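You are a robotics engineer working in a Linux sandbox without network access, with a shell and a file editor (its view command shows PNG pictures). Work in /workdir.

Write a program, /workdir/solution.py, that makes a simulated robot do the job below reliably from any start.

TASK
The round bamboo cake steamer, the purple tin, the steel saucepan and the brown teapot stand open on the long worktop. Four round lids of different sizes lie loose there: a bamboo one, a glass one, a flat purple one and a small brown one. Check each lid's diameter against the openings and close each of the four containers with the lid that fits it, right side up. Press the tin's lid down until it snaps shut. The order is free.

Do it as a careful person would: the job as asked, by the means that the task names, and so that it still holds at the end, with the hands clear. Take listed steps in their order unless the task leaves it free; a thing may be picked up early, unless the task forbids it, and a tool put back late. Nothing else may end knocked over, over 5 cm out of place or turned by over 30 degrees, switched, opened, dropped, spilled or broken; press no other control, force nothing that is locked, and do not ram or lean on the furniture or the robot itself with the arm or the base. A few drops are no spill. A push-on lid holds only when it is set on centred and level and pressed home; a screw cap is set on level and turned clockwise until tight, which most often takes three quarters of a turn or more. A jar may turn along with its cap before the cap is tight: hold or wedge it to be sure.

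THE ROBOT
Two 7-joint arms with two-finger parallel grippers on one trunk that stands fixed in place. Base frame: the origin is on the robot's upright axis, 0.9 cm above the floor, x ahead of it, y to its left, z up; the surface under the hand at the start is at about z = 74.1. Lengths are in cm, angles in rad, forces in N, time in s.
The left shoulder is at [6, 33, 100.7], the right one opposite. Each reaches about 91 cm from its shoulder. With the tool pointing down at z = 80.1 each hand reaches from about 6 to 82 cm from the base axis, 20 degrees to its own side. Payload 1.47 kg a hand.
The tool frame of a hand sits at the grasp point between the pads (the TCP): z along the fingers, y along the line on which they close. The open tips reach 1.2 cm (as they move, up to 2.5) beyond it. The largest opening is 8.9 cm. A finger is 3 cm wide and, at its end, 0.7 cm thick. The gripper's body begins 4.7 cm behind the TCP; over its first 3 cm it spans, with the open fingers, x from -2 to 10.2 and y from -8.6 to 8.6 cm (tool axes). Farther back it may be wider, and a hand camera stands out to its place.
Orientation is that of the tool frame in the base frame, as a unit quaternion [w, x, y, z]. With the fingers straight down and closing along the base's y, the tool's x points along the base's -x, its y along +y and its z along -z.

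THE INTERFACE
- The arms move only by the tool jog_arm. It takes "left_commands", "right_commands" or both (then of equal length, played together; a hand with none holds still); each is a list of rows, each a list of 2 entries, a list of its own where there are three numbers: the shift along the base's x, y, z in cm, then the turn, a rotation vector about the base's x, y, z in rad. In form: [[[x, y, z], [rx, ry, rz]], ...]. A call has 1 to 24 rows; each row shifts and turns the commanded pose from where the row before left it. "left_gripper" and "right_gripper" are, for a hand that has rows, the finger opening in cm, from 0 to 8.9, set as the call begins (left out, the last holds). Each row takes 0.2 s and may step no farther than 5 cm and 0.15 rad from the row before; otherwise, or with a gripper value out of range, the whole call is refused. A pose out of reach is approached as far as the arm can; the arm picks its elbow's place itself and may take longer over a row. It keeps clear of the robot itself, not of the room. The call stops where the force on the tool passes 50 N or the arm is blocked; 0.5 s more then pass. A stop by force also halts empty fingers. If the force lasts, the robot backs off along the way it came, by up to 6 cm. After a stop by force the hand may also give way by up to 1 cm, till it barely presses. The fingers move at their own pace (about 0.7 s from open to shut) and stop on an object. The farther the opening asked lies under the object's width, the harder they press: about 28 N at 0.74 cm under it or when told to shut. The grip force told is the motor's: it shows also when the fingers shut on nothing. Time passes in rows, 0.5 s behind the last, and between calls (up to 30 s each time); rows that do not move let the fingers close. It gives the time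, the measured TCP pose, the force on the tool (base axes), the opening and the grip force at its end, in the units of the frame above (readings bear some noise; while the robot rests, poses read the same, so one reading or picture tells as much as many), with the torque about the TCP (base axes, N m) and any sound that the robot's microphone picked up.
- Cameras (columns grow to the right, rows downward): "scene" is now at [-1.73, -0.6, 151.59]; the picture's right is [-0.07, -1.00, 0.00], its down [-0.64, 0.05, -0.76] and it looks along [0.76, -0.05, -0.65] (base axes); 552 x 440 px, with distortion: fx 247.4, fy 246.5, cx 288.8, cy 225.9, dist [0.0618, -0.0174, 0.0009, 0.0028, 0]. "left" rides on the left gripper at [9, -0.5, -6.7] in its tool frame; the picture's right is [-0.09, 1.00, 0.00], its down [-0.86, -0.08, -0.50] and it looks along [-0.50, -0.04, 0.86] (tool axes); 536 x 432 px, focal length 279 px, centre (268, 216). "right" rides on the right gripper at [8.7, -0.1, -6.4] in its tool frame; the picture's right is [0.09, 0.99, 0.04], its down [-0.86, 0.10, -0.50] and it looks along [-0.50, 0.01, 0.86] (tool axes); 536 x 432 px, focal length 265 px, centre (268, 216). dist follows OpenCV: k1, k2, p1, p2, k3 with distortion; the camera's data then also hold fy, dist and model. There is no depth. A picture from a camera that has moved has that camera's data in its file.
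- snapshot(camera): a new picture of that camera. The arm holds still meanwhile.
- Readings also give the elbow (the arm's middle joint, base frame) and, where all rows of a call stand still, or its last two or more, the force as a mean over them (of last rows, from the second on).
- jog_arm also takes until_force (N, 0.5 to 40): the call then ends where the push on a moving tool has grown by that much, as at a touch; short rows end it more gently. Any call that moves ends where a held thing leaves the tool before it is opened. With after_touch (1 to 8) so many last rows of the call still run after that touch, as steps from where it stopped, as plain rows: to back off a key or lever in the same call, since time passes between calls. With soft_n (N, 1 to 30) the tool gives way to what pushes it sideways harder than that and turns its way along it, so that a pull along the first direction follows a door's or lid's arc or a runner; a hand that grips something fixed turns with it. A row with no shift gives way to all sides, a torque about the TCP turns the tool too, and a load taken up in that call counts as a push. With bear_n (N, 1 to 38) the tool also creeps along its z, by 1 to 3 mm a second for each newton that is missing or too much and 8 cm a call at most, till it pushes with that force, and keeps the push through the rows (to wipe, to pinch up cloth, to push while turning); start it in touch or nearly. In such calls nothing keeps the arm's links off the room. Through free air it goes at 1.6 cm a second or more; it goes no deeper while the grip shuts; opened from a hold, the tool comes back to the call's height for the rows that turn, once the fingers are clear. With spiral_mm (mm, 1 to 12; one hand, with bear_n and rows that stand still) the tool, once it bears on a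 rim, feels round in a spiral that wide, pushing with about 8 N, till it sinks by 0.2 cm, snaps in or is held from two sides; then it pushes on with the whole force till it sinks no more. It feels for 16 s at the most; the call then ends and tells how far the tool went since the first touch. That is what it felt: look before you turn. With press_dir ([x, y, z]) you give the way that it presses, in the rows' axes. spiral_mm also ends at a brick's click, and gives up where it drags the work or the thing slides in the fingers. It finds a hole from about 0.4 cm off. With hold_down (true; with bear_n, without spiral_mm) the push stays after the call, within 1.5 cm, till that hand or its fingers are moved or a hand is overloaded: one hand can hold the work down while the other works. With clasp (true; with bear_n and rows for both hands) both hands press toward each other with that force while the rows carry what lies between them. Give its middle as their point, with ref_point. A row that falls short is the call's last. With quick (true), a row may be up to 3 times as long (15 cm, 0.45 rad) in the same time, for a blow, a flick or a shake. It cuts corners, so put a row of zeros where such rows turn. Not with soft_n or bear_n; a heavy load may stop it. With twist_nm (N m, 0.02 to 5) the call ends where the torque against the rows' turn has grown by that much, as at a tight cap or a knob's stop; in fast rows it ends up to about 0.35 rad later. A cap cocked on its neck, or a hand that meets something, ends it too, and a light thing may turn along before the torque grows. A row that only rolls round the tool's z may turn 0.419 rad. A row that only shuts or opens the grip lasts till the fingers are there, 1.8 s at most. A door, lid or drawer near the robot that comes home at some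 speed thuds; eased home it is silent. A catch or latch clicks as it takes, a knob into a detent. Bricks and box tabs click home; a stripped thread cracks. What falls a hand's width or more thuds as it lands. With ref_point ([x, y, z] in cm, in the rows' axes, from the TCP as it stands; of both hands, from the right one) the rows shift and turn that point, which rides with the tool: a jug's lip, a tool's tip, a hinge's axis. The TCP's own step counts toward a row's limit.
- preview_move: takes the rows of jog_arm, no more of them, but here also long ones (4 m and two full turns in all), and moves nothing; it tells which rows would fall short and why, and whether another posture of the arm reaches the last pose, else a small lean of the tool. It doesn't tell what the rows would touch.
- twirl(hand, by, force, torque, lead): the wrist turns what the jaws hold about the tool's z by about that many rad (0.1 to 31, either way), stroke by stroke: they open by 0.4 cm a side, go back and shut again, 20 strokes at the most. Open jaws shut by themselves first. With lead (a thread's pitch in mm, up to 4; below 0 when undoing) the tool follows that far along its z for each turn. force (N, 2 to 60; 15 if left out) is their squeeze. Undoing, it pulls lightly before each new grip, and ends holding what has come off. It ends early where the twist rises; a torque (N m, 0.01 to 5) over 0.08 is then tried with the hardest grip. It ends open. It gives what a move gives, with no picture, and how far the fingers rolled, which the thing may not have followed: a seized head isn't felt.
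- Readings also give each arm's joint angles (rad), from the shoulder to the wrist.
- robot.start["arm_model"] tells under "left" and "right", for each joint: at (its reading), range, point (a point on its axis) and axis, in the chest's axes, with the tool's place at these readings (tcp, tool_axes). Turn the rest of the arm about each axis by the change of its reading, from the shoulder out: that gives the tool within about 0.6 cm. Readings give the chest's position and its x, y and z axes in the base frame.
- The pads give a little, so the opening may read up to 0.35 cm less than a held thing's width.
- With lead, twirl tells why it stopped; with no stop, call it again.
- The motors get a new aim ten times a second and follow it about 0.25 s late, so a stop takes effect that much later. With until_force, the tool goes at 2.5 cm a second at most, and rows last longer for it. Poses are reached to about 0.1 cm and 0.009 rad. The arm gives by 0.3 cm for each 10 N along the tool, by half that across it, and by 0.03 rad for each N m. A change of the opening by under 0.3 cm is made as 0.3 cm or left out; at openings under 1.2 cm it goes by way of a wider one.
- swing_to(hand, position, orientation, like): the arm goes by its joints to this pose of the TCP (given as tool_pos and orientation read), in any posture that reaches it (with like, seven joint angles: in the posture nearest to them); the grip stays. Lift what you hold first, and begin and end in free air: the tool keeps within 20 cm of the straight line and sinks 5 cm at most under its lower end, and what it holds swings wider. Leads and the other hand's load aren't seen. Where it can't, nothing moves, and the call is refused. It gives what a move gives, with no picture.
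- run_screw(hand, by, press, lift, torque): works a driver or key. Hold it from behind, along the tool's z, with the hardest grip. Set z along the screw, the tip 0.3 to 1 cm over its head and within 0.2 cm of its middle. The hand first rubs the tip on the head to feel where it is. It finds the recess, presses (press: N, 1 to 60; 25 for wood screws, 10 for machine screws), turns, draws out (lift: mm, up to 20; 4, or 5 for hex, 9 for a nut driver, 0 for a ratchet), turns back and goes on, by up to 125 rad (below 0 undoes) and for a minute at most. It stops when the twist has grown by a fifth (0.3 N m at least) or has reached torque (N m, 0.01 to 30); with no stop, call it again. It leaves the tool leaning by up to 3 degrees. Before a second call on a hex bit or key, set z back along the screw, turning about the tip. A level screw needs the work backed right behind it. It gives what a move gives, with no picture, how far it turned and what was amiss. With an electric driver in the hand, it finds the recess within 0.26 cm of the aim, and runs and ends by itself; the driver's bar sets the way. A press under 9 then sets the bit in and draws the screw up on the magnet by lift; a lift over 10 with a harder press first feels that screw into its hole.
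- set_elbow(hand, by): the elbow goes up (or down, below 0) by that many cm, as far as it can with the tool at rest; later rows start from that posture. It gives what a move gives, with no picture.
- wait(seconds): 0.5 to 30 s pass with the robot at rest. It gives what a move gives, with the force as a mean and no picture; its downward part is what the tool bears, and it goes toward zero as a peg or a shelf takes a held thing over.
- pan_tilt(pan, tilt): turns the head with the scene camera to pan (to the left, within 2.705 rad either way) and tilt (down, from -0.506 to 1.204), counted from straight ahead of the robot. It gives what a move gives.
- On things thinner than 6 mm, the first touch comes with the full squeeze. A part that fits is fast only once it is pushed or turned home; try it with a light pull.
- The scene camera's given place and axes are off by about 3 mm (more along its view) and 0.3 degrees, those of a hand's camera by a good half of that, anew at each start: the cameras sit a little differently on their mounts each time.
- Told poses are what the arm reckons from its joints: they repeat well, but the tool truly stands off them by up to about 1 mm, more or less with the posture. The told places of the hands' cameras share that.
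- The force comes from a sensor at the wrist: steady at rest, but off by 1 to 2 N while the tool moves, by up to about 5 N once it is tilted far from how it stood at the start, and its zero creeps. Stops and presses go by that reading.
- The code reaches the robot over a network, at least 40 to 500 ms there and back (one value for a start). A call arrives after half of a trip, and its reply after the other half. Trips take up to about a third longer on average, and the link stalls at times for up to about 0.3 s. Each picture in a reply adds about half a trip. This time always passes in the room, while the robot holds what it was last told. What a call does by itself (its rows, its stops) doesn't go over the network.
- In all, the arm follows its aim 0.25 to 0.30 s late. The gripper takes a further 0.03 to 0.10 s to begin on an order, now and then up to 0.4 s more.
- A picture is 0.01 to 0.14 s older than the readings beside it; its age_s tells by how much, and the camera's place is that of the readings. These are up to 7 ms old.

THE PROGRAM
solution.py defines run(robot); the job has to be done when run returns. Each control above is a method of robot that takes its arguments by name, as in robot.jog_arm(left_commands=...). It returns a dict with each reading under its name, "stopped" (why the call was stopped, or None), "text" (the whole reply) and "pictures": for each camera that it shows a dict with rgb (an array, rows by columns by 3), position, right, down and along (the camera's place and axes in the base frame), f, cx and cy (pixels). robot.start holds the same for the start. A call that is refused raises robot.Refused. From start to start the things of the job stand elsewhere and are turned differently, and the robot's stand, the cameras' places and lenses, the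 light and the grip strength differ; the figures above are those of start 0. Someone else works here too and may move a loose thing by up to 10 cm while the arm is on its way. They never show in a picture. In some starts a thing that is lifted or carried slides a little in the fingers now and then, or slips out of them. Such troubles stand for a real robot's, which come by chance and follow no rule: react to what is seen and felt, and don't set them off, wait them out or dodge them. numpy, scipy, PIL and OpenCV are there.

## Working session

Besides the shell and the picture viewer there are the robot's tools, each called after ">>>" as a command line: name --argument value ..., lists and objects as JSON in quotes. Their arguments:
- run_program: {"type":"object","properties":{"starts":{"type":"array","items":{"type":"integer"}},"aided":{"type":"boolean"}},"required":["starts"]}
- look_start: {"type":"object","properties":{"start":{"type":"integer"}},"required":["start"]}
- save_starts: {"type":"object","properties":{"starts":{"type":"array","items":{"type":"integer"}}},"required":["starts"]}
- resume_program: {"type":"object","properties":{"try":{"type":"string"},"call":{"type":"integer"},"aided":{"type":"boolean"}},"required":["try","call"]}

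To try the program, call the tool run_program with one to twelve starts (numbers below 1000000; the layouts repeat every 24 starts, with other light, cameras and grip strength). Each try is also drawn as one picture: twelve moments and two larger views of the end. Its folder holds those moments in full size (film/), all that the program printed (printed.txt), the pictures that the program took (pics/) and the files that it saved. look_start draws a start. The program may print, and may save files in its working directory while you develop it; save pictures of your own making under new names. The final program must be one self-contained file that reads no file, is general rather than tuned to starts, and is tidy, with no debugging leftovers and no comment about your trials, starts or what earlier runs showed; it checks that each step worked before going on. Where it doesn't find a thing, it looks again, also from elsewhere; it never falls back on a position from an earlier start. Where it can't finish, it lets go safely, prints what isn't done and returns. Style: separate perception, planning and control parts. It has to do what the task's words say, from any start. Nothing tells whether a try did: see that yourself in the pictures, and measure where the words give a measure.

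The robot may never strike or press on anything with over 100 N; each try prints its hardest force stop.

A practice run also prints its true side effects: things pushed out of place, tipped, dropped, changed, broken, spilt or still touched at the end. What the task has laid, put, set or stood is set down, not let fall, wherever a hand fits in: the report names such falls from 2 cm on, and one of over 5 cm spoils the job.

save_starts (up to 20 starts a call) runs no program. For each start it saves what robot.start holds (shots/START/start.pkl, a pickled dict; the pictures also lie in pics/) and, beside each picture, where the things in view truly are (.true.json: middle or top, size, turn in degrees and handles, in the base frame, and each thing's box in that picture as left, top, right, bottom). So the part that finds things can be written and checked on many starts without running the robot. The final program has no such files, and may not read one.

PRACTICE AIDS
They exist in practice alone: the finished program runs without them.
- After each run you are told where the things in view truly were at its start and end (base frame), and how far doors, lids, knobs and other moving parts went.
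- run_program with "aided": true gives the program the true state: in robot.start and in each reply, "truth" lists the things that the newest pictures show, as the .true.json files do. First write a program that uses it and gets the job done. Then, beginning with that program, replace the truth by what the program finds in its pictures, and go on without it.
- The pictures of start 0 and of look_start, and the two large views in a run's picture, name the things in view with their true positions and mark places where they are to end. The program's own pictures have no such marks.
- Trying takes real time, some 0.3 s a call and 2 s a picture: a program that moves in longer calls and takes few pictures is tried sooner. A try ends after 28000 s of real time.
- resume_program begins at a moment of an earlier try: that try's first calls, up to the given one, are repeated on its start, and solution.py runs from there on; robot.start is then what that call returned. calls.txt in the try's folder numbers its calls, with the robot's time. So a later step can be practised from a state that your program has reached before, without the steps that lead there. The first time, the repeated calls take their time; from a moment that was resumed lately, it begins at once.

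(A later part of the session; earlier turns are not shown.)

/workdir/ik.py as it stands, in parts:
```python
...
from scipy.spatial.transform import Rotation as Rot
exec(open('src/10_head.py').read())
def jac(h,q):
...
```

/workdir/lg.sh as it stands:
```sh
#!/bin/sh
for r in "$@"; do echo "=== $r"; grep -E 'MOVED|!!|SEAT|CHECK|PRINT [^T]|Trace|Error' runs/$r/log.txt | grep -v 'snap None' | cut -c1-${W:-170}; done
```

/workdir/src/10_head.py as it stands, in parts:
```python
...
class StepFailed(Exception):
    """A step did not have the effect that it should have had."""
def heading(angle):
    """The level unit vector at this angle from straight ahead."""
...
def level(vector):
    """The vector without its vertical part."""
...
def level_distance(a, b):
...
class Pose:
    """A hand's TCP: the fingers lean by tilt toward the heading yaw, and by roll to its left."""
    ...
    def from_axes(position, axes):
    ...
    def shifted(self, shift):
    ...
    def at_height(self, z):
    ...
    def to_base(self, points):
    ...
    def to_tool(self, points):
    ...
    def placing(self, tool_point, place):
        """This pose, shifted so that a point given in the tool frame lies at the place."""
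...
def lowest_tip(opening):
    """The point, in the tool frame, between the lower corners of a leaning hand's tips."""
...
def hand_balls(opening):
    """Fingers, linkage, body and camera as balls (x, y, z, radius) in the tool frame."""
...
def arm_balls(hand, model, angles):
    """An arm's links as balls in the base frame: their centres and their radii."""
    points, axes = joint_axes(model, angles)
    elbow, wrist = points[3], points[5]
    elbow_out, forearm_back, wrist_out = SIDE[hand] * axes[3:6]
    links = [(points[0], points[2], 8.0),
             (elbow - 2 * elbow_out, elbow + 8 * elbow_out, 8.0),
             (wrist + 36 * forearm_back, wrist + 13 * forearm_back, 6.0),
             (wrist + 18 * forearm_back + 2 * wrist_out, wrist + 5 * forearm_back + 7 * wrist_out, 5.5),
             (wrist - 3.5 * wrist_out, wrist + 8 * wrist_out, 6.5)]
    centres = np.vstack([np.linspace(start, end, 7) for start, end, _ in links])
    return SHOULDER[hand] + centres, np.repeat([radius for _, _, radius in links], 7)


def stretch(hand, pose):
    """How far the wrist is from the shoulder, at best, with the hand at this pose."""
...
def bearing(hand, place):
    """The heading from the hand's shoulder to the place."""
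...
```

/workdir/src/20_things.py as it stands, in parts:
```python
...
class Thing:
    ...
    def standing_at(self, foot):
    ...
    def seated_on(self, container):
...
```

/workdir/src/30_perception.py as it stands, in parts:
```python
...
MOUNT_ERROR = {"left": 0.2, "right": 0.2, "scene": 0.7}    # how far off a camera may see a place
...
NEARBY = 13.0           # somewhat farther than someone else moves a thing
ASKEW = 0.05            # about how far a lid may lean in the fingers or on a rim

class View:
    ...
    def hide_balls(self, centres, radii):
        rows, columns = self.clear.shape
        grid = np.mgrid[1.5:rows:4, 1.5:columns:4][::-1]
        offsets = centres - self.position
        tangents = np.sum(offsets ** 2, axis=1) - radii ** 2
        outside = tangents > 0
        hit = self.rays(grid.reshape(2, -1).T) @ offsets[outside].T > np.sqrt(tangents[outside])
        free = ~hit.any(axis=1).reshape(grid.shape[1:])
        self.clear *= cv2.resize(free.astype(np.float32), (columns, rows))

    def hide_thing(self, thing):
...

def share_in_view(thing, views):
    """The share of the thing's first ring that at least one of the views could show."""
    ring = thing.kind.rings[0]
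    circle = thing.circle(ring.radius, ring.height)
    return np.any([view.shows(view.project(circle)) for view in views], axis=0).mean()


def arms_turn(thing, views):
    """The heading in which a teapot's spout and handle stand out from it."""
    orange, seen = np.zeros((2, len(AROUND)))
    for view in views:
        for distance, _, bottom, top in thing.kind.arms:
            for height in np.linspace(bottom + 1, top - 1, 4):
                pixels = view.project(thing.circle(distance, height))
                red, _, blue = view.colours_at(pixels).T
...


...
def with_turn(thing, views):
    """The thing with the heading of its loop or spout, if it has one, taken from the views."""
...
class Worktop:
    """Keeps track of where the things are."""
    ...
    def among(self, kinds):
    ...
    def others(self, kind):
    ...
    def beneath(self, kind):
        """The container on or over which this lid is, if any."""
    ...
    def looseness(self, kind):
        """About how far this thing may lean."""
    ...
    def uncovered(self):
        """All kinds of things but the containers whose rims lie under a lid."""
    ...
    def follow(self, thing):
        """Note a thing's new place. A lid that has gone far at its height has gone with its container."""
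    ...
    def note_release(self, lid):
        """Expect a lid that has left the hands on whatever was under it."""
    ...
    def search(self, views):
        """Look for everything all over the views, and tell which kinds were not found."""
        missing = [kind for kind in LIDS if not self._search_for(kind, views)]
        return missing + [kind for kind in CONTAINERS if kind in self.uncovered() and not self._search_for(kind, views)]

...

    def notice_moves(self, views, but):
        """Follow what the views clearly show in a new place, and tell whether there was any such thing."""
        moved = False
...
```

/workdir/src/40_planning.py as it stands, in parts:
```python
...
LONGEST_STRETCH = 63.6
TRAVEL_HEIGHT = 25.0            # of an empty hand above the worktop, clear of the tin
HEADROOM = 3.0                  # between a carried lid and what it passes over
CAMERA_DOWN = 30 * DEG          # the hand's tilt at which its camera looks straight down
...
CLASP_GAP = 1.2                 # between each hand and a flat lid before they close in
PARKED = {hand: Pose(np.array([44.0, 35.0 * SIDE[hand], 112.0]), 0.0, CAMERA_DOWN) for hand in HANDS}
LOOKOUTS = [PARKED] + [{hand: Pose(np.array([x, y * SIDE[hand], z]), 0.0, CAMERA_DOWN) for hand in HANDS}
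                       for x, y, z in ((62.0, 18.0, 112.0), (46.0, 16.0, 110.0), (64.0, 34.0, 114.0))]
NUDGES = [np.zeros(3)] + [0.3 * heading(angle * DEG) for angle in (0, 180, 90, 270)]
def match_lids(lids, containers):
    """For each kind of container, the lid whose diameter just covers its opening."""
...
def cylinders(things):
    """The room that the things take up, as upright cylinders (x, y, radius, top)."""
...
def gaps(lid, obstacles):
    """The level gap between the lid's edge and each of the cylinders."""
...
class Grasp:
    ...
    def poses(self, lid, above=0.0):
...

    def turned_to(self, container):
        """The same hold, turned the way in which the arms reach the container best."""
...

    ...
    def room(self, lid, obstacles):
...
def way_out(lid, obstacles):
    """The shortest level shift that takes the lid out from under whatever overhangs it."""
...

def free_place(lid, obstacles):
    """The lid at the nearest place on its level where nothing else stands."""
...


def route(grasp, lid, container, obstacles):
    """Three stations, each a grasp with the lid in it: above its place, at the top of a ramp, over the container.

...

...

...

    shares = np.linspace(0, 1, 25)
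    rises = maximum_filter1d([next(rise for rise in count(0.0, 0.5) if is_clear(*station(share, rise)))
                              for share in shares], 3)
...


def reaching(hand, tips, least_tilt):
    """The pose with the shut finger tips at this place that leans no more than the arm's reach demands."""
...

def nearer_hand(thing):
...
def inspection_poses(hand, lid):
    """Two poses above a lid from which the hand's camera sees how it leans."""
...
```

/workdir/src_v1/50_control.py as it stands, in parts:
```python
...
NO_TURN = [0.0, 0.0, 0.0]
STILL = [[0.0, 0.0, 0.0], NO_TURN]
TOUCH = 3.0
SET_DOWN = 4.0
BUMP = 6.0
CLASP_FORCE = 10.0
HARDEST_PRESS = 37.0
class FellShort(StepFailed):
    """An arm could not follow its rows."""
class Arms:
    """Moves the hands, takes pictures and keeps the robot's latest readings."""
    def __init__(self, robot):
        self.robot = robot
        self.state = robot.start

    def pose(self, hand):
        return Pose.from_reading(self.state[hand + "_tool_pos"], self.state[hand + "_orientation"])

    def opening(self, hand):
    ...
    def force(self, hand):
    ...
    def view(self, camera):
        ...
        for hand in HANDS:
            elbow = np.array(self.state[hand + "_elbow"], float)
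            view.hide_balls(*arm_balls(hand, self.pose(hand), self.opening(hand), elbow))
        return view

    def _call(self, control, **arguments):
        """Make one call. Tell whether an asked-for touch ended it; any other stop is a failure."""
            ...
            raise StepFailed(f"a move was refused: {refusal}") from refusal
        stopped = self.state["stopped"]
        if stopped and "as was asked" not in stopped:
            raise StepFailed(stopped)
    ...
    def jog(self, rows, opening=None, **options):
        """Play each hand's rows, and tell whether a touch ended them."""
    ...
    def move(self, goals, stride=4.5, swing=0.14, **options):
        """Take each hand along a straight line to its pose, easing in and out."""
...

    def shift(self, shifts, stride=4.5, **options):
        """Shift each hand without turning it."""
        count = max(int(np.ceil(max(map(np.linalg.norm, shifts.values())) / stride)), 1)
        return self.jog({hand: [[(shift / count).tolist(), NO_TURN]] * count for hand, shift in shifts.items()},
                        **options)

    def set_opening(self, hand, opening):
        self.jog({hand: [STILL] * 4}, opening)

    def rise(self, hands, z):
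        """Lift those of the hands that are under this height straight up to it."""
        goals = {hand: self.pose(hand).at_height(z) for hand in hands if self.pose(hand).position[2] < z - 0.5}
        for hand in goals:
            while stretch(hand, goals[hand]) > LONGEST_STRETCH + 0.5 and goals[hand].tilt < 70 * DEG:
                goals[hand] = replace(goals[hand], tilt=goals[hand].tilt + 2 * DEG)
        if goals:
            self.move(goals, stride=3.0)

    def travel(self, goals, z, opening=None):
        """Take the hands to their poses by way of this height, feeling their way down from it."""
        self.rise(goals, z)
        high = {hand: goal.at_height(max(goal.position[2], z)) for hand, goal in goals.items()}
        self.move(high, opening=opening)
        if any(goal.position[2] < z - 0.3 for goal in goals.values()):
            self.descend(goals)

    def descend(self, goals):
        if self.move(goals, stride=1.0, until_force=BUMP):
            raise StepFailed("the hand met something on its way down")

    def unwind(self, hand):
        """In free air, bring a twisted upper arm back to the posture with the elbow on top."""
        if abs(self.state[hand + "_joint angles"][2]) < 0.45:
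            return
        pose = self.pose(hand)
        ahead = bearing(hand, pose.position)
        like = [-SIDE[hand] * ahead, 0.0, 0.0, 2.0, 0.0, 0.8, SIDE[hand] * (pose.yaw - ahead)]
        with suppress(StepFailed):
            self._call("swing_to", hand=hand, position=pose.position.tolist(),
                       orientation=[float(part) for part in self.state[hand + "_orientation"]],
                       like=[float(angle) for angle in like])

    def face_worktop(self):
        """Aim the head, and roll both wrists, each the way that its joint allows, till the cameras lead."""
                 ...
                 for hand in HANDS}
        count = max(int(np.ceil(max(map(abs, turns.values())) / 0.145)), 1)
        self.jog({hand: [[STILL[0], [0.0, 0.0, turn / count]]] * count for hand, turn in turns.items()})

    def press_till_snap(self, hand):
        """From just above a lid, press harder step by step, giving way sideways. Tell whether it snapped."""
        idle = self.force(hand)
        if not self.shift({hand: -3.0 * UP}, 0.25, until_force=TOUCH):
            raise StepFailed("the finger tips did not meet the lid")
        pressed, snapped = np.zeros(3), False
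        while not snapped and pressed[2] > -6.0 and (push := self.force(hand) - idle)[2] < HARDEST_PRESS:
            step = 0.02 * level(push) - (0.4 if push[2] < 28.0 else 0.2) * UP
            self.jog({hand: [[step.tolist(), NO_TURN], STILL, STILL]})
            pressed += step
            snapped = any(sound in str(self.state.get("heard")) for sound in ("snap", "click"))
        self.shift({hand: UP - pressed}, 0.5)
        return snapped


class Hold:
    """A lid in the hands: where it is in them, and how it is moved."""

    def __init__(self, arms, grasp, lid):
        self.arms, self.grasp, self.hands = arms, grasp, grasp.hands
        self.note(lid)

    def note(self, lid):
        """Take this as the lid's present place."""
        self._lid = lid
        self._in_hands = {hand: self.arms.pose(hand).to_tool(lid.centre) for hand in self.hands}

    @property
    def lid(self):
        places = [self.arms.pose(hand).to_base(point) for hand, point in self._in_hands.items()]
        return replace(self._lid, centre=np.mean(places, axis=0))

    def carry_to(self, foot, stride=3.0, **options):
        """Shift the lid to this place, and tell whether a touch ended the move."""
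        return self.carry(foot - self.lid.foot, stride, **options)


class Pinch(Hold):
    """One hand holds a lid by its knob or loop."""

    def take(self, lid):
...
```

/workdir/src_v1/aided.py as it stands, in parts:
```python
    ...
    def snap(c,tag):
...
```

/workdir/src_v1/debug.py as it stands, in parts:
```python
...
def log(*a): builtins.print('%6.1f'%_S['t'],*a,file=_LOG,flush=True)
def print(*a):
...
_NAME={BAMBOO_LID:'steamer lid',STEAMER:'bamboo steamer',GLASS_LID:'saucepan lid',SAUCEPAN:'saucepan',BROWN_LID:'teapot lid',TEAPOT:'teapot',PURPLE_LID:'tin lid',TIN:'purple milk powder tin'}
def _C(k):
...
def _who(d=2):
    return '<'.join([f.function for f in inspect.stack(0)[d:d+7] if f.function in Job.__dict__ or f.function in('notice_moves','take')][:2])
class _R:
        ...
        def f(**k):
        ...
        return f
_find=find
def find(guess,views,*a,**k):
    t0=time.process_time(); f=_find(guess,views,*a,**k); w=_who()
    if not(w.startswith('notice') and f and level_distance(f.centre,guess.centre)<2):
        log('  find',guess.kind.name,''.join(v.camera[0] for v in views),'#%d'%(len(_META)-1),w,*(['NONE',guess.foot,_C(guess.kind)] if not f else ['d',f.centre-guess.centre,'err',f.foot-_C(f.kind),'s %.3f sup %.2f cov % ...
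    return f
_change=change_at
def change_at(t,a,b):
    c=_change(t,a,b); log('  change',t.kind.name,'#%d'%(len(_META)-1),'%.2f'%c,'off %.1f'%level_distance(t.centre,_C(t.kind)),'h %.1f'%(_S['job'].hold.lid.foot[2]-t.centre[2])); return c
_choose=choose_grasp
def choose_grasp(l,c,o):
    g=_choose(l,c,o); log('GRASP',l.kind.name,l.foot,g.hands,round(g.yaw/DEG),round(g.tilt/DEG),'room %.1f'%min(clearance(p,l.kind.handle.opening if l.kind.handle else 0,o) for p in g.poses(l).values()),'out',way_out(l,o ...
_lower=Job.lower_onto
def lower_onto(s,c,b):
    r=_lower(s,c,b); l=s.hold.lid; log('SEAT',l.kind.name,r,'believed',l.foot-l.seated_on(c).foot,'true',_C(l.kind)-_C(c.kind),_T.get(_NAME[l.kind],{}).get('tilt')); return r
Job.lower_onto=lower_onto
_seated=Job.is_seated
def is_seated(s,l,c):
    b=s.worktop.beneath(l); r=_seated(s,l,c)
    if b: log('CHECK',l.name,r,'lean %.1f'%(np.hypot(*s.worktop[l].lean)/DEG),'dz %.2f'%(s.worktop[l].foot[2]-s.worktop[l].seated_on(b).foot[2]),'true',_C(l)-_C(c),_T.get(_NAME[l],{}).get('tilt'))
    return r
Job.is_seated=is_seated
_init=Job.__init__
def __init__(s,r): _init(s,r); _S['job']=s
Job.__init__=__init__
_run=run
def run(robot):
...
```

View /workdir/v/a.png

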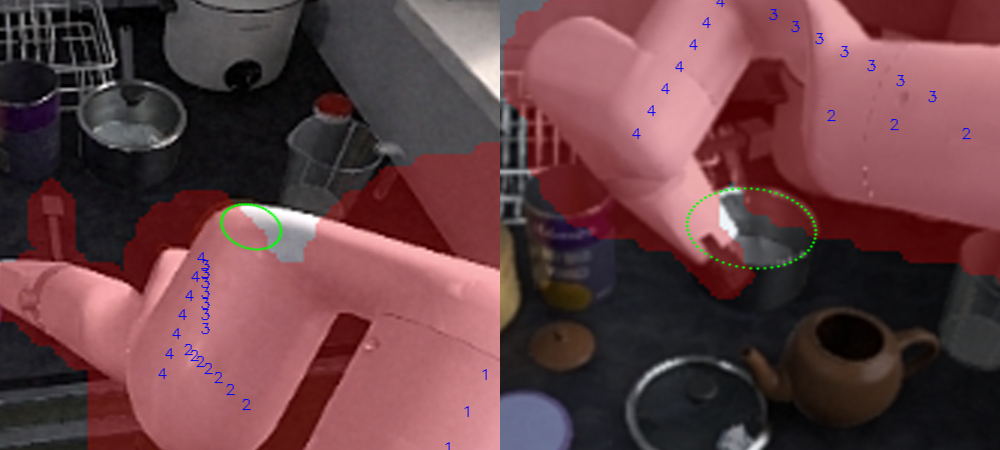

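```bash
cd /workdir && python - <<'E'
s=open('src/10_head.py').read()
s=s.replace('''             (wrist + 36 * forearm_back, wrist + 13 * forearm_back, 6.0),
             (wrist + 18 * forearm_back + 2 * wrist_out, wrist + 5 * forearm_back + 7 * wrist_out, 5.5),
             (wrist - 3.5 * wrist_out, wrist + 8 * wrist_out, 6.5)]''','''             (elbow + 7 * elbow_out, wrist + 34 * forearm_back + 5 * elbow_out, 5.0),
             (wrist + 36 * forearm_back, wrist + 13 * forearm_back, 5.5),
             (wrist + 15 * forearm_back + wrist_out, wrist + 5 * forearm_back + 7 * wrist_out, 4.8),
             (wrist - 3.5 * wrist_out, wrist + 7.5 * wrist_out, 5.7)]''').replace("(points[0], points[2], 8.0)","(points[0], points[2], 7.5)").replace("8 * elbow_out, 8.0)","8 * elbow_out, 7.5)")
open('src/10_head.py','w').write(s)
s=open('src/30_perception.py').read()
s=s.replace("tangents = np.sum(offsets ** 2, axis=1) - radii ** 2","tangents = np.sum(offsets ** 2, axis=1) - (radii + MOUNT_ERROR[self.camera]) ** 2")
open('src/30_perception.py','w').write(s)
E
OMP_NUM_THREADS=1 python t16.py | tail -26; cat t12.py | head -50; sed -n 1,80p lay.py
```

```text
5.7 0.79 0.60 teapot lid 014_start4 60 approach<pick_up
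6.0 0.00 0.18 purple milk powder tin 014_start5 113 approach<pick_up
6.0 0.66 0.70 purple milk powder tin 014_start5 115 approach<pick_up
6.0 0.77 0.00 purple milk powder tin 014_start5 117 approach<pick_up
6.0 0.00 0.18 purple milk powder tin 014_start5 119 approach<pick_up
3908 [0.01 0.04 0.12 0.28]
0.0 0.28 0.42 purple milk powder tin 014_start6 182 scene_view<lower_onto
0.0 0.24 0.61 purple milk powder tin 014_start6 177 scene_view<lower_onto
0.0 0.23 0.45 bamboo steamer 014_start2 21 scene_view<lower_onto
0.0 0.23 0.62 purple milk powder tin 014_start6 174 scene_view<place
0.0 0.23 0.13 saucepan 014_start1 40 approach<pick_up
0.0 0.23 0.07 saucepan 014_start11 113 scene_view<lower_onto
0.0 0.22 0.48 purple milk powder tin 014_start4 100 scene_view<lower_onto
0.0 0.21 1.00 teapot lid 014_start2 22 scene_view<lower_onto
0.0 0.21 1.00 teapot lid 014_start2 21 scene_view<lower_onto
0.0 0.19 0.36 purple milk powder tin 014_start3 168 scene_view<lower_onto
0.0 0.19 1.00 purple milk powder tin 014_start2 15 scene_view<place
0.0 0.19 0.00 saucepan 014_start10 50 scene_view<lower_onto
0.0 0.18 0.36 purple milk powder tin 014_start2 115 scene_view<lower_onto
0.0 0.18 0.47 purple milk powder tin 013_start0 97 scene_view<lower_onto
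0.0 0.18 0.47 purple milk powder tin 014_start5 161 scene_view<lower_onto
0.0 0.18 0.60 purple milk powder tin 014_start4 92 scene_view<place
bamboo steamer 208 0
saucepan 208 1
teapot 208 8
purple milk powder tin 208 0
from lay import *
from multiprocessing import Pool
def ev(a):
    tilt,twist,H,low=a; res=[]
    for s,L in LAY.items():
        lid,tin=L[PURPLE_LID],L[TIN]; g=Grasp(HANDS,0.0,tilt*DEG)
        d=level(lid.foot-tin.foot); d/=np.linalg.norm(d)
        feet=[tin.foot+H*UP,tin.foot+H*UP+13*d]+([tin.foot+low*UP+15*d] if low else [])+[lid.foot+4*UP,lid.foot]
        for h in HANDS:
            ps=[g.poses(lid.standing_at(f))[h] for f in feet]
            l=like_for(h,ps[0],twist); l[6]=0
            q=solve(h,ps[0],l,20,l)[0]
            q,sm,lim,ey,q5=follow(h,ps,q)
            res.append((sm,lim,ey,q5))
    r=np.array(res); return a,np.percentile(r[:,0],[0,10,50]).round(3),r[:,1].min().round(2),r[::2,2].max().round(),r[1::2,2].max().round(),r[::2,0].min().round(3),r[1::2,0].min().round(3),r[:,3].max().round(2)
print(len(LAY))
np.set_printoptions(precision=3)
with Pool(2) as p:
    for r in p.imap(ev,[(t,w,19,low) for t in (40,45) for w in (-1.6,-1.0,-0.5) for low in (0,9)]): print(*r)
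from pv import *
from tru import truth
from fk import M
def layout(s):
    T=truth(s); out={}
    for n,k in KINDS.items():
        if n not in T:
            for alt in (s+24,s+48):
                if os.path.exists(f'shots/{alt}') and n in truth(alt): T[n]=truth(alt)[n]
        if n not in T: return None
        out[k]=Thing(k,ds.C(T,n)+k.rings[0].height*UP,turn=T[n]['yaw']*DEG)
    return out
LAY={s:layout(s) for s in range(24)}; LAY={s:l for s,l in LAY.items() if l}
def rod(a,t):
    K=np.array([[0,-a[2],a[1]],[a[2],0,-a[0]],[-a[1],a[0],0]]); return np.eye(3)+np.sin(t)*K+(1-np.cos(t))*K@K
_M={h:(np.array(m['point']+[m['tcp']],float)+[0,0,100.71],np.array(m['axis'],float),np.array(m['tool_axes'],float),np.array(m['at']),np.array(m['range'])) for h,m in ((h,M[h]) for h in HANDS)}
def fk(h,q):
    P,A,T,at,_=_M[h]; P=P.copy();A=A.copy()
    for i in range(7):
        R=rod(A[i],q[i]-at[i]).T
        P[i+1:]=(P[i+1:]-P[i])@R+P[i]; A[i+1:]=A[i+1:]@R; T=T@R
    return P,A,T
def je(h,q,pos,axes):
    P,A,T=fk(h,q); D=axes@T
    return np.vstack([np.cross(A,P[-1]-P[:7]).T/20,A.T]),np.concatenate([(pos-P[-1])/20,np.array([D[2,1]-D[1,2],D[0,2]-D[2,0],D[1,0]-D[0,1]])/2]),P
def solve(h,pose,q,n=30,like=None):
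    q=np.array(q,float); ax=pose.axes
    for i in range(n):
        J,e,P=je(h,q,pose.position,ax)
        Ji=J.T@np.linalg.inv(J@J.T+1e-5*np.eye(6)); d=Ji@e
        if like is not None and i<n-4:
            g=like-q; d+=0.6*(g-Ji@J@g)
        q+=d*min(1,0.3/(np.abs(d).max()+1e-9))
    return q,J,e,P
def follow(h,poses,q,step=1.5):
    s=9; lim=9; ey=[]; q5=0
    for a,b in zip(poses,poses[1:]):
        n=int(max(np.linalg.norm(b.position-a.position)/step,abs(b.yaw-a.yaw)/0.08,abs(b.tilt-a.tilt)/0.08))+1
        for i in range(1,n+1):
            q,J,e,P=solve(h,a.toward(b,i/n),q,2); s=min(s,np.linalg.svd(J)[1][-1]); R=_M[h][4]
            lim=min(lim,(q-R[:,0]).min(),(R[:,1]-q).min()); ey.append(SIDE[h]*P[3,1]); q5=max(q5,abs(q[4]))
    return q,s,lim,max(ey),q5
def like_for(h,pose,twist=0.0):
    b=bearing(h,pose.position); return np.array([-SIDE[h]*b+twist,0.2,-twist,2.0,0,0.4,SIDE[h]*(pose.yaw-b)])
```

```bash
cd /workdir && python - <<'E'
s=open('src/30_perception.py').read()
a=s.index('    def notice_moves')
s=s[:a]+'''    def moved(self, before, now):
        """The kinds of things whose places look different in these two views from the head."""
        return [kind for kind, thing in self.things.items() if change_at(thing, before, now) > MOST_CHANGE]


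'''
s=s.replace('_search_for','search_for')
s=s.replace('''ASKEW = 0.05 ''','''MOST_CHANGE = 0.42      # shadows and reflections alter a thing's picture by less than this
ASKEW = 0.05 ''')
a=s.index('def share_in_view'); b=s.index('def arms_turn')
s=s[:a]+'''def find_held(lid, views):
    """The lid as it now sits in the fingers, where it may have slid and tilted, or else None."""
    leaning = find(lid, views, height=0.5, lean=ASKEW, cover=0.25)
    if leaning and np.hypot(*leaning.lean) > 1.7 / lid.radius ** 2:     # less lean than this does not show
        return leaning
    return find(lid, views, height=0.3, cover=0.25)


'''+s[b:]
open('src/30_perception.py','w').write(s)

s=open('src/40_planning.py').read()
a=s.index('def free_place'); b=s.index('def route')
s=s[:a]+'''def free_place(grasp, lid, obstacles):
    """The nearest station on the lid's level where there is room for it and for the hands."""
    turns = np.array([0, 30, -30, 60, -60] if lid.kind.handle else [0]) * DEG
    for length, angle, turn in product(np.arange(0, 15.1, 0.5), AROUND[::4], turns):
        place = lid.shifted(length * heading(angle))
        turned = grasp.turned_to(place).turned(turn)
        if (place.centre[0] > lid.centre[0] - 2.0 and np.all(gaps(place, obstacles) > 0.7)
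                and turned.room(place, obstacles) > 0.5):
            return turned, place
    raise StepFailed("there is no free place for the lid")


'''+s[b:]
s=s.replace("for rise in count(0.0, 0.5) if","for rise in count(LIFT, 0.5) if")
s=s.replace('''HEADROOM = 3.0 ''','''LIFT = 3.8                      # how high a lid is held above its place, or above its seat
HEADROOM = 3.0 ''')
s=s.replace('''    def turned_to(self''','''    def aligned(self, lid):
        """The nearest grasp whose fingers lie along the lid's loop, if it has one."""
        is_loop = lid.kind.handle and lid.kind.handle.is_loop
        return self.turned((lid.turn - self.yaw + np.pi / 2) % np.pi - np.pi / 2) if is_loop else self

    def turned_to(self''')
open('src/40_planning.py','w').write(s)

s=open('src/50_control.py').read()
s=s.replace('''        self.state = robot.start

''','''        self.state = robot.start
        self.snap_heard = False

''',1)
s=s.replace('''            elbow = np.array(self.state[hand + "_elbow"], float)
            view.hide_balls(*arm_balls(hand, self.pose(hand), self.opening(hand), elbow))
''','''            balls = hand_balls(self.opening(hand))
            view.hide_balls(self.pose(hand).to_base(balls[:, :3]), balls[:, 3])
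            view.hide_balls(*arm_balls(hand, self.model[hand], self.state[hand + "_joint angles"]))
''')
s=s.replace('''        self.state = robot.start
''','''        self.state = robot.start
        self.model = robot.start["arm_model"]
''',1)
s=s.replace('''        stopped = self.state["stopped"]
''','''        self.snap_heard |= any(sound in str(self.state.get("heard")) for sound in ("snap", "click"))
        stopped = self.state["stopped"]
''')
a=s.index('    def shift(self'); b=s.index('    def face_worktop')
s=s[:a]+'''    def shift(self, shifts, stride=4.5, **options):
        """Shift each hand without turning it."""
        rows = max(int(np.ceil(max(map(np.linalg.norm, shifts.values())) / stride)), 1)
        return self.jog({hand: [[(shift / rows).tolist(), NO_TURN]] * rows for hand, shift in shifts.items()},
                        **options)

    def set_opening(self, hand, opening):
        self.jog({hand: [STILL] * 4}, opening)

    def rise(self, hands, z):
        """Lift those of the hands that are under this height straight up to it."""
        goals = {hand: within_reach(hand, self.pose(hand).at_height(z))
                 for hand in hands if self.pose(hand).position[2] < z - 0.5}
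        for _ in range(3 if goals else 0):
            with suppress(FellShort):
                self.move(goals, stride=3.0)
                return
        if any(self.pose(hand).position[2] < z - 3.0 for hand in goals):
            raise FellShort("a hand cannot be lifted clear")

    def travel(self, goals, z, opening=None):
        """Take the hands to their poses by way of this height, feeling their way down from it."""
        self.rise(goals, z)
        high = {hand: within_reach(hand, goal.at_height(max(goal.position[2], z))) for hand, goal in goals.items()}
        try:
            self.move(high, opening=opening)
        except FellShort:
            for hand, pose in high.items():
                self.swing(hand, pose)
        if any(goal.position[2] < z - 0.3 for goal in goals.values()):
            self.descend(goals)

    def descend(self, goals):
        if self.move(goals, stride=1.0, until_force=BUMP):
            raise StepFailed("the hand met something on its way down")

    def swing(self, hand, pose):
        """In free air, go to the pose in the posture that has the elbow on top."""
        ahead = bearing(hand, pose.position)
        like = np.array([-SIDE[hand] * ahead, 0.0, 0.0, 2.0, 0.0, 0.8, SIDE[hand] * (pose.yaw - ahead)])
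        self._call("swing_to", hand=hand, position=pose.position.tolist(), like=like.tolist(),
                   orientation=np.roll(Rotation.from_matrix(pose.axes).as_quat(), 1).tolist())

    def unwind(self, hand):
        """Undo the twist that the upper arm gathers over many moves, where that can be done."""
        if abs(self.state[hand + "_joint angles"][2]) > 0.25:
            with suppress(StepFailed):
                self.swing(hand, self.pose(hand))

'''+s[b:]
s=s.replace('''        count = max(int(np.ceil(max(map(abs, turns.values())) / 0.145)), 1)
        self.jog({hand: [[STILL[0], [0.0, 0.0, turn / count]]] * count for hand, turn in turns.items()})''','''        rows = max(int(np.ceil(max(map(abs, turns.values())) / 0.145)), 1)
        self.jog({hand: [[STILL[0], [0.0, 0.0, turn / rows]]] * rows for hand, turn in turns.items()})''')
a=s.index('    def press_till_snap')
s=s[:a]+'''    def press_till_snap(self, hand):
        """From just above a lid, press harder step by step, giving way sideways, till it snaps."""
        idle = self.force(hand)
        if not self.shift({hand: -3.0 * UP}, 0.25, until_force=TOUCH):
            raise StepFailed("the finger tips did not meet the lid")
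        pressed = np.zeros(3)
        while not self.snap_heard and pressed[2] > -6.0 and (push := self.force(hand) - idle)[2] < HARDEST_PRESS:
            step = 0.02 * level(push) - (0.4 if push[2] < 28.0 else 0.2) * UP
            self.jog({hand: [[step.tolist(), NO_TURN], STILL, STILL]})
            pressed += step
        self.shift({hand: UP - pressed}, 0.5)


class Hold:
    """A lid in the hands: where it is in them, and how it is moved."""

    def __init__(self, arms, grasp, lid):
        self.arms, self.grasp, self.hands = arms, grasp, grasp.hands
        self.origin = lid
        self.lifted = False
        self.note(lid)

    def note(self, lid):
        """Take this as the lid's present place."""
        self._lid = lid
        self._in_hands = {hand: self.arms.pose(hand).to_tool(lid.centre) for hand in self.hands}

    @property
    def lid(self):
        places = [self.arms.pose(hand).to_base(point) for hand, point in self._in_hands.items()]
        return replace(self._lid, centre=np.mean(places, axis=0)) if self.lifted else self._lid

    def carry_to(self, foot, stride=3.0, turn=0.0, **options):
        """Take the lid to this place, and tell whether a touch ended the move."""
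        self.lifted = True
        self.grasp = self.grasp.turned(turn)
        return self._carry(self.lid.standing_at(foot).centre, stride, turn, **options)

    def go_to(self, grasp, lid):
        """Go to a station of a route."""
        self.carry_to(lid.foot, turn=grasp.yaw - self.grasp.yaw)


class Pinch(Hold):
    """One hand holds a lid by its knob or loop."""

    def is_held(self):
        return self.arms.opening(self.hands[0]) > self.lid.kind.handle.width / 2

    def take(self, _on_worktop):
        arms, (hand,), lid = self.arms, self.hands, self.origin
        goals = self.grasp.poses(lid)
        if arms.move(goals, stride=0.25, until_force=TOUCH):
            if arms.pose(hand).position[2] > goals[hand].position[2] + 1.4:
                raise StepFailed("the fingers came down on the handle")
            arms.shift({hand: 0.1 * UP})
        arms.set_opening(hand, 0.0)
        if abs(arms.opening(hand) - lid.scale * lid.kind.handle.width) > 0.45:
            raise StepFailed("the fingers did not close on the handle")
        self.note(lid)

    def _carry(self, centre, stride, turn, **options):
        (hand,) = self.hands
        pose = self.arms.pose(hand)
        goal = replace(pose, yaw=pose.yaw + turn).placing(self._in_hands[hand], centre)
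        return self.arms.move({hand: goal}, stride, swing=0.1, **options)

    def straighten(self):
        """Turn the hand about the lid's centre till the lid is level."""
        (hand,), lid = self.hands, self.lid
        if any(lid.lean):
            turn = Rotation.from_rotvec(np.cross(level(lid.lean), UP)).as_matrix()
            pose = Pose.from_axes(lid.centre, turn @ self.arms.pose(hand).axes)
            self.arms.move({hand: pose.placing(self._in_hands[hand], lid.centre)}, swing=0.05)
            self._lid = replace(lid, lean=(0.0, 0.0))

    def let_go(self):
        self.arms.set_opening(self.hands[0], self.lid.kind.opening)


class Clasp(Hold):
    """The tips of both shut hands press a flat lid between them."""

    def _span(self):
        return self.arms.pose("left").position - self.arms.pose("right").position

    def _spread(self, by):
        self.arms.shift({hand: SIDE[hand] * by * heading(self.grasp.yaw + np.pi / 2) for hand in HANDS}, 0.3)

    def _press(self, shift, rows, **options):
        row = [(shift / rows).tolist(), NO_TURN]
        touched = self.arms.jog({hand: [row] * rows for hand in HANDS}, clasp=True, bear_n=CLASP_FORCE,
                                ref_point=(self._span() / 2).tolist(), **options)
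        if not self.is_held():
            raise StepFailed("the lid is not between the hands")
        return touched

    def is_held(self):
        return np.linalg.norm(self._span()) > 2 * self.lid.radius + 1.0

    def take(self, on_worktop):
        self.arms.descend(self.grasp.poses(self.origin, 1.4 if on_worktop else 0.7))
        for hand in HANDS if on_worktop else ():
            if not self.arms.shift({hand: -2.0 * UP}, 0.15, until_force=TOUCH):
                raise StepFailed("the finger tips did not meet the worktop")
            self.arms.shift({hand: 0.25 * UP})
        if abs(self._span()[2]) > 0.6:
            raise StepFailed("a hand came down on the lid")
        self._spread(0.3 - CLASP_GAP)
        self._press(np.zeros(3), 6)
        self.note(self.origin)

    def _carry(self, centre, stride, _turn, **options):
        for _ in range(4):
            with suppress(FellShort):
                rest = centre - self.lid.centre
                return self._press(rest, int(np.linalg.norm(rest) / min(stride, 0.8)) + 1, **options)
        raise FellShort("the arms cannot carry the lid there")

    def straighten(self):
        if np.hypot(*self.lid.lean) > 4 * DEG:
            raise StepFailed("the lid has tilted between the hands")

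    def let_go(self):
        self._spread(1.5)


'''
open('src/50_control.py','w').write(s)

s=open('src/40_planning.py').read()
s=s.replace('''def reaching(hand''','''def within_reach(hand, pose):
    """The pose, with the hand leaning farther if the arm cannot reach it otherwise."""
    while stretch(hand, pose) > LONGEST_STRETCH + 0.5 and pose.tilt < 70 * DEG:
        pose = replace(pose, tilt=pose.tilt + 2 * DEG)
    return pose


def reaching(hand''')
open('src/40_planning.py','w').write(s)
E
cat > src/60_job.py <<'E'
# ------------------------------------------------------------------ the job

ATTEMPTS = 10


class Job:
    """Closes the containers one by one, checking each step and trying again where one fails."""

    def __init__(self, robot):
        self.arms = Arms(robot)
        self.worktop = Worktop()
        self.overview = None        # the head's view at the last survey
        self.hold = None
        self.resting_places = {}    # where each lid last lay on the worktop
        self.covered = set()        # containers into whose seat the lid was felt to go
        self.closed = set()

    @property
    def travel_z(self):
        return self.worktop.middle[2] + TRAVEL_HEIGHT

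    def obstacles(self, lid):
        return cylinders(self.worktop.others(lid.kind))

    def travel(self, goals, opening=WIDE_OPEN):
        """Take these hands to their poses, and any other hand out of the way."""
        for hand in HANDS:
            if hand not in goals and np.linalg.norm(self.arms.pose(hand).position - PARKED[hand].position) > 2.0:
                self.arms.travel({hand: PARKED[hand]}, self.travel_z)
                self.arms.unwind(hand)
        self.arms.travel(goals, self.travel_z, opening)

    def travel_over(self, grasp, lid):
        self.travel({hand: pose.at_height(self.travel_z) for hand, pose in grasp.poses(lid).items()}, lid.kind.opening)

    def survey(self):
        """Look for all things, from one place after another till none is missing. Tell which are."""
        earlier, missing = [], LIDS + CONTAINERS
        for lookout in LOOKOUTS:
            self.travel(lookout)
            for hand in HANDS:
                self.arms.unwind(hand)
            *views, self.overview = (self.arms.view(camera) for camera in (*HANDS, "scene"))
            if earlier or self.worktop.things:
                missing = self.worktop.search([*earlier, *views, self.overview])
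            if not missing:
                break
            earlier = views
        self.covered -= set(self.worktop.uncovered())
        self.closed &= self.covered
        return missing

    def view_past_lid(self, camera):
        view = self.arms.view(camera)
        if self.hold:
            view.hide_thing(self.hold.lid)
        return view

    def expect_unmoved(self, kinds=LIDS + CONTAINERS):
        for kind in self.worktop.moved(self.overview, self.view_past_lid("scene")):
            if kind in kinds:
                raise StepFailed(f"the {kind.name} has been moved")

    def look_at(self, thing, hands, views):
        """Add the hands' views to the earlier ones, and tell how they all show the thing."""
        self.expect_unmoved()
        fresh, lean = [self.arms.view(hand) for hand in hands], self.worktop.looseness(thing.kind)
        seen = find(thing, fresh, NEARBY, lean=lean, cover=0.3)
        if not seen or level_distance(seen.centre, thing.centre) > (0.6 if views else 2.0):
            raise StepFailed(f"the {thing.kind.name} is not where it was seen")
        views += fresh
        return find(seen, views, size=0.005, lean=lean, cover=0.3) or seen

    def measure_rim(self, grasp, lid, container):
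        """Measure the container from where the lid will be set down, so that the camera's own error drops out."""
        grasp, views = grasp.turned_to(container), []
        self.travel_over(grasp, lid.seated_on(container))
        container = self.look_at(container, grasp.hands, views)
        self.arms.descend(grasp.poses(lid.seated_on(container), LIFT))
        return self.look_at(container, grasp.hands, views)

    def approach(self, grasp, lid):
        """Come down to just above the lid in stages, measuring it better at each."""
        views = []
        if lid.kind.handle:
            self.travel_over(grasp, lid)
            lid = with_turn(self.look_at(lid, grasp.hands, views), views)
        self.arms.descend(grasp.aligned(lid).poses(lid, 7.0))
        lid = with_turn(self.look_at(lid, grasp.hands, views), views)
        grasp = grasp.aligned(lid)
        if grasp.room(lid, self.obstacles(lid)) < -0.3:
            raise StepFailed("there is no room for the hand")
        self.arms.descend(grasp.poses(lid, 3.0))
        return grasp, self.look_at(lid, grasp.hands, views)

    def check_hold(self):
        """Feel and look how the lid sits in the hands, and level it. Tell whether it showed."""
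        hold = self.hold
        if not hold.is_held():
            raise StepFailed("the lid has slipped out")
        lid = find_held(hold.lid, [self.arms.view(hand) for hand in hold.hands])
        if lid:
            hold.note(lid)
            hold.straighten()
        return lid is not None

    def pick_up(self, grasp, lid):
        """Take the lid, draw it out from under anything that overhangs it, and lift it a little."""
        grasp, lid = self.approach(grasp, lid)
        on_worktop = not self.worktop.beneath(lid.kind)
        self.overview.hide_thing(lid)
        self.hold = hold = (Pinch if lid.kind.handle else Clasp)(self.arms, grasp, lid)
        hold.take(on_worktop)
        self.expect_unmoved()
        hold.carry_to(lid.foot + 0.8 * UP, 0.6)
        if on_worktop:
            aside = way_out(lid, self.obstacles(lid))
            self.resting_places[lid.kind] = lid = lid.shifted(aside)
            if aside.any():
                hold.carry_to(lid.foot + min(0.8 + 0.3 * np.linalg.norm(aside), 1.8) * UP, 1.0)
        hold.carry_to(lid.foot + LIFT * UP, 0.6)
        if not self.check_hold():
            raise StepFailed("the lid does not hang properly in the fingers")

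    def set_into_seat(self, container):
        """Lower the lid till it is felt to rest at the depth of its seat, trying beside that place if it rides high."""
        hold = self.hold
        seat = hold.lid.seated_on(container).foot
        for nudge in NUDGES:
            self.expect_unmoved([container.kind])
            self.check_hold()
            hold.carry_to(seat + nudge + 1.5 * UP, 0.7)
            hold.carry_to(seat + nudge + 1.3 * UP, 0.2)
            touched = hold.carry_to(seat + nudge - 0.9 * UP, 0.2, until_force=SET_DOWN)
            if touched and abs(hold.lid.foot[2] - seat[2]) < 0.4:
                self.expect_unmoved([container.kind])
                return
            hold.carry_to(seat + LIFT * UP, 0.6)
        raise StepFailed("the lid does not go into its seat")

    def let_go(self):
        hold, self.hold = self.hold, None
        self.worktop.note_release(hold.lid)
        hold.let_go()

    def put_on(self, lid, container):
        grasp = choose_grasp(lid, container, self.obstacles(lid))
        container = self.measure_rim(grasp, lid, container)
        self.worktop.note(container)
        if not lid.kind.handle:
            _, (_, ramp_top), _ = route(grasp, lid, container, self.obstacles(lid))
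            self.arms.descend(grasp.poses(ramp_top))
            self.expect_unmoved()
        self.pick_up(grasp, lid)
        self.arms.snap_heard = False
        start, ramp_top, end = route(self.hold.grasp, self.resting_places[lid.kind], container, self.obstacles(lid))
        self.hold.go_to(*start)
        self.hold.go_to(*ramp_top)
        self.check_hold()
        self.expect_unmoved()
        self.hold.go_to(*end)
        if self.hold.carry_to(lid.seated_on(container).foot + LIFT * UP, 1.0, until_force=BUMP):
            raise StepFailed("the lid met something above its seat")
        self.set_into_seat(container)
        self.let_go()
        self.covered.add(container.kind)

    def follow_moves(self):
        """With a lid in the hands, look for what has left its place. Tell whether all of that was found."""
        views = [self.view_past_lid(camera) for camera in (*HANDS, "scene")]
        return all([self.worktop.search_for(kind, views) for kind in self.worktop.moved(self.overview, views[-1])])

    def set_down(self):
        """Lower the held lid till something bears it."""
        foot = level(self.hold.lid.foot) + (self.worktop.middle[2] - 0.7) * UP
        self.hold.carry_to(foot, 0.3, until_force=TOUCH)

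    def carry_back(self):
        """Take the held lid back over the nearest free place to where it lay."""
        hold = self.hold
        rest = self.resting_places[hold.lid.kind]
        if not self.follow_moves():
            for place in (hold.lid.foot, rest.foot):
                hold.carry_to(level(place) + (self.obstacles(rest)[:, 3].max() + HEADROOM) * UP)
            self.follow_moves()
        obstacles = self.obstacles(rest)
        for station in reversed(route(*free_place(hold.grasp, rest, obstacles), hold.lid, obstacles)):
            hold.go_to(*station)

    def take_off(self, lid):
        """Lay a lid that has not come to rest properly on a container back on the worktop."""
        grasp = choose_grasp(lid, self.resting_places[lid.kind], self.obstacles(lid))
        self.travel_over(grasp, lid)
        self.pick_up(grasp, lid)
        self.carry_back()
        self.set_down()
        self.let_go()

    def is_seated(self, lid, container):
        """Look closely whether the lid lies level in its seat."""
        hand, views = nearer_hand(lid), []
        for pose in inspection_poses(hand, lid):
            self.travel({hand: pose.at_height(max(pose.position[2], self.travel_z))})
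            views.append(self.arms.view(hand))
        seen = find(lid, views, NEARBY, lean=ASKEW)
        if not seen:
            raise StepFailed("the lid does not show on its container")
        self.worktop.follow(seen)
        return np.hypot(*seen.lean) < 0.27 / seen.radius and seen.foot[2] < lid.seated_on(container).foot[2] + 0.6

    def press_shut(self, lid):
        """Press on the lid's middle, and tell whether it has been heard to snap."""
        hand = nearer_hand(lid)
        pose = reaching(hand, lid.centre + 5.0 * UP, 10 * DEG)
        self.travel({hand: pose}, opening=0.0)
        seen = find(lid, [self.arms.view(hand)])
        if not seen or level_distance(seen.centre, lid.centre) > 0.8:
            raise StepFailed("the lid is not where it was seen")
        self.arms.descend({hand: pose.placing(lowest_tip(0.0), seen.centre + 1.5 * UP)})
        self.arms.press_till_snap(hand)
        return self.arms.snap_heard

    def close(self, kind, missing):
        """Make one attempt at closing this container."""
        worktop = self.worktop
        lid = match_lids(worktop.among(LIDS), worktop.among(CONTAINERS)).get(kind)
        if not lid or (kind not in self.covered and {kind, lid.kind} & set(missing)):
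            raise StepFailed("it or a lid that fits it is not to be seen")
        if kind not in self.covered and worktop.beneath(lid.kind):
            self.take_off(lid)
            return
        if kind not in self.covered:
            self.put_on(lid, worktop[kind])
        seated = self.is_seated(worktop[lid.kind], worktop[kind])
        if lid.kind.snaps:
            seated = self.arms.snap_heard or (seated and self.press_shut(worktop[lid.kind]))
        if not seated:
            self.covered.remove(kind)
            raise StepFailed("the lid is not home in its seat")
        self.closed.add(kind)
        print(f"The {kind.name} ({2 * worktop[kind].radius:.1f} cm) is closed "
              f"with the {lid.kind.name} ({2 * lid.radius:.1f} cm).")

    def recover(self):
        """Set a lid that is still in the hands down, let go and lift the hands clear."""
        for step in (self.carry_back, self.set_down) if self.hold and self.hold.lifted else ():
            with suppress(StepFailed):
                if self.hold.is_held():
                    step()
        with suppress(StepFailed):
            if self.hold:
                self.let_go()
        with suppress(StepFailed):
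            self.arms.rise(HANDS, self.travel_z)

    def do(self):
        self.arms.face_worktop()
        attempts = Counter()
        while True:
            missing = self.survey()
            pending = [kind for kind in CONTAINERS if kind not in self.closed and attempts[kind] < ATTEMPTS]
            if not pending:
                return
            kind = min(pending, key=lambda each: attempts[each] // 3)
            attempts[kind] += 1
            try:
                self.close(kind, missing)
            except StepFailed as failure:
                print(f"Closing the {kind.name}, attempt {attempts[kind]}: {failure}.")
                self.recover()


def run(robot):
    job = Job(robot)
    try:
        job.do()
    except StepFailed as failure:
        print(f"Stopped: {failure}.")
        job.recover()
    still_open = [kind.name for kind in CONTAINERS if kind not in job.closed]
    print(f"Not done: closing the {', the '.join(still_open)}." if still_open else "All four containers are closed.")
E
python - <<'E'
s=open('/workdir/src/debug.py').read()
a=s.index('_find=find'); b=s.index('_init=Job.__init__')
s=s[:a]+'''_find=find
def find(guess,views,*a,**k):
    t0=time.process_time(); f=_find(guess,views,*a,**k); w=_who()
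    log('  find',guess.kind.name,''.join(v.camera[0] for v in views),'#%d'%(len(_META)-1),w,*(['NONE',guess.foot,_C(guess.kind)] if not f else ['d',f.centre-guess.centre,'err',f.foot-_C(f.kind),'s %.3f sup %.2f cov %.2f lean %.1f'%(f.scale,f.support,f.cover,np.hypot(*f.lean)/DEG),'tt',_T.get(_NAME[f.kind],{}).get('tilt')]),'%.1fs'%(time.process_time()-t0))
    return f
_change=change_at
def change_at(t,a,b):
    c=_change(t,a,b)
    if c>0.25: log('  CHANGE',t.kind.name,'#%d'%(len(_META)-1),'%.2f'%c,'off %.1f'%level_distance(t.centre,_C(t.kind)))
    return c
_choose=choose_grasp
def choose_grasp(l,c,o):
    g=_choose(l,c,o); log('GRASP',l.kind.name,l.foot,g.hands,round(g.yaw/DEG),round(g.tilt/DEG),'room %.1f'%g.room(l,o),'out',way_out(l,o)); return g
_carry=Hold.carry_to
def carry_to(s,foot,*a,**k):
    r=_carry(s,foot,*a,**k)
    if k.get('until_force')==SET_DOWN: log('SEAT',s.lid.kind.name,r,'believed',s.lid.foot-foot-0.9*UP,'true',_C(s.lid.kind)-_C(CONTAINERS[(BAMBOO_LID,GLASS_LID,BROWN_LID,PURPLE_LID).index(s.lid.kind)]))
    return r
Hold.carry_to=carry_to
_seated=Job.is_seated
def is_seated(s,l,c):
    r=_seated(s,l,c); l=s.worktop[l.kind]
    log('CHECK',l.kind.name,r,'lean %.1f'%(np.hypot(*l.lean)/DEG),'dz %.2f'%(l.foot[2]-l.seated_on(c).foot[2]),'true',_C(l.kind)-_C(c.kind),_T.get(_NAME[l.kind],{}).get('tilt'))
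    return r
Job.is_seated=is_seated
'''+s[b:]
s=s.replace("f.function in('notice_moves','take')","f.function in('take',)")
open('/workdir/src/debug.py','w').write(s)
E
sed -i 's/SEAT|CHECK/SEAT|CHANGE|CHECK/' lg.sh; ./build.sh debug.py
```

```text
1521 /workdir/solution.py
```

>>> run_program --starts '[0,3]' --aided true

```text
start 0: the program ran to its end; ended at 275 s after 226 calls; force stops 0; side effects: none; picture: runs/016_start0/film.png
truly, at the start (base frame, cm): steamer lid middle [55.1, 33.9, 76.7], turned -89.0 degrees; bamboo steamer middle [80.0, 25.3, 77.7], turned -103.0 degrees; purple milk powder tin middle [82.3, 6.1, 82.5], turned -175.0 degrees; teapot lid middle [69.0, 7.4, 76.1], turned 9.0 degrees; teapot middle [59.5, -26.5, 80.0], turned -81.0 degrees; saucepan lid middle [55.6, -9.1, 77.0], turned -89.0 degrees; saucepan middle [87.8, -17.9, 79.0], turned -12.0 degrees; tin lid middle [53.3, 12.9, 74.7], turned -89.0 degrees
truly, at the end (base frame, cm): steamer lid middle [80.0, 25.4, 83.0], turned 174.0 degrees; bamboo steamer middle [80.0, 25.3, 77.7], turned -103.0 degrees; purple milk powder tin middle [82.3, 6.1, 82.5], turned -175.0 degrees; teapot lid middle [59.5, -26.8, 87.0], turned -34.0 degrees; teapot middle [59.5, -26.5, 80.0], turned -81.0 degrees; saucepan lid middle [79.7, -16.2, 85.6], turned -42.0 degrees; saucepan middle [87.8, -17.9, 79.0], turned -12.0 degrees; measuring jug middle [63.3, -51.6, 81.4], turned -39.0 degrees
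truly, parts that move: dish soap pump slides from 0 (shut) to 13 (open) mm: -0 at the start, -0 to -0 on the way, -0 at the end; top drawer slides from 0 (shut) to 380 (open) mm: 0 at the start, 0 to 0 on the way, 0 at the end; middle drawer slides from 0 (shut) to 380 (open) mm: 0 at the start, 0 to 0 on the way, 0 at the end; right sink cupboard door turns from 0 (shut) to 88 (open) degrees: 0 at the start, 0 to 0 on the way, 0 at the end; rice cooker heat dial turns from 210 (shut) to 0 (open) degrees: 210 at the start, 210 to 210 on the way, 210 at the end; dial turns from 0 (shut) to 355 (open) degrees: 0 at the start, 0 to 0 on the way, 0 at the end; food cupboard door turns from 0 (shut) to 88 (open) degrees: 0 at the start, 0 to 0 on the way, 0 at the end
All four containers are closed.

start 3: the program ran to its end; ended at 444 s after 291 calls; force stops 0; side effects: none; picture: runs/016_start3/film.png
truly, at the start (base frame, cm): steamer lid middle [40.6, 48.4, 77.0], turned 5.0 degrees; bamboo steamer middle [67.9, 31.1, 78.0], turned -74.0 degrees; purple milk powder tin middle [75.7, 8.7, 82.9], turned 94.0 degrees; teapot lid middle [59.5, 12.8, 76.5], turned 176.0 degrees; teapot middle [51.0, -22.6, 80.4], turned -72.0 degrees; saucepan lid middle [49.0, -5.0, 77.4], turned -84.0 degrees; saucepan middle [85.0, -9.3, 79.3], turned -1.0 degrees; tin lid middle [44.6, 16.6, 75.1], turned -84.0 degrees
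truly, at the end (base frame, cm): steamer lid middle [67.9, 31.0, 83.4], turned -2.0 degrees; bamboo steamer middle [67.9, 31.1, 78.0], turned -74.0 degrees; purple milk powder tin middle [75.6, 8.7, 82.9], turned 94.0 degrees; teapot lid middle [51.3, -22.9, 87.4], turned 147.0 degrees; teapot middle [51.0, -22.6, 80.4], turned -72.0 degrees; saucepan lid middle [76.5, -9.2, 86.1], turned -8.0 degrees; saucepan middle [85.0, -9.3, 79.3], turned -1.0 degrees; measuring jug middle [64.4, -39.3, 81.7], turned -92.0 degrees; blunt wok scraper middle [64.0, 49.6, 75.4], turned 21.0 degrees; spray bottle middle [59.0, 64.7, 88.0], turned -88.0 degrees
truly, parts that move: spray bottle trigger turns from 0 (shut) to 20 (open) degrees: -0 at the start, -0 to -0 on the way, -0 at the end; dish soap pump slides from 0 (shut) to 13 (open) mm: -0 at the start, -0 to -0 on the way, -0 at the end; top drawer slides from 0 (shut) to 380 (open) mm: 0 at the start, 0 to 0 on the way, 0 at the end; right sink cupboard door turns from 0 (shut) to 88 (open) degrees: 0 at the start, 0 to 0 on the way, 0 at the end; rice cooker heat dial turns from 210 (shut) to 0 (open) degrees: 210 at the start, 210 to 210 on the way, 210 at the end; dial turns from 0 (shut) to 355 (open) degrees: 0 at the start, 0 to 0 on the way, 0 at the end; middle drawer slides from 0 (shut) to 380 (open) mm: 0 at the start, 0 to 0 on the way, 0 at the end; food cupboard door turns from 0 (shut) to 88 (open) degrees: 0 at the start, 0 to 0 on the way, 0 at the end
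Closing the teapot, attempt 1: stopped in row 6 (right hand): the held thing left the tool; the commanded pose is now the measured one.
Closing the teapot, attempt 2: the brown lid is not where it was seen.
Closing the teapot, attempt 3: the brown lid is not where it was seen.
All four containers are closed.
```

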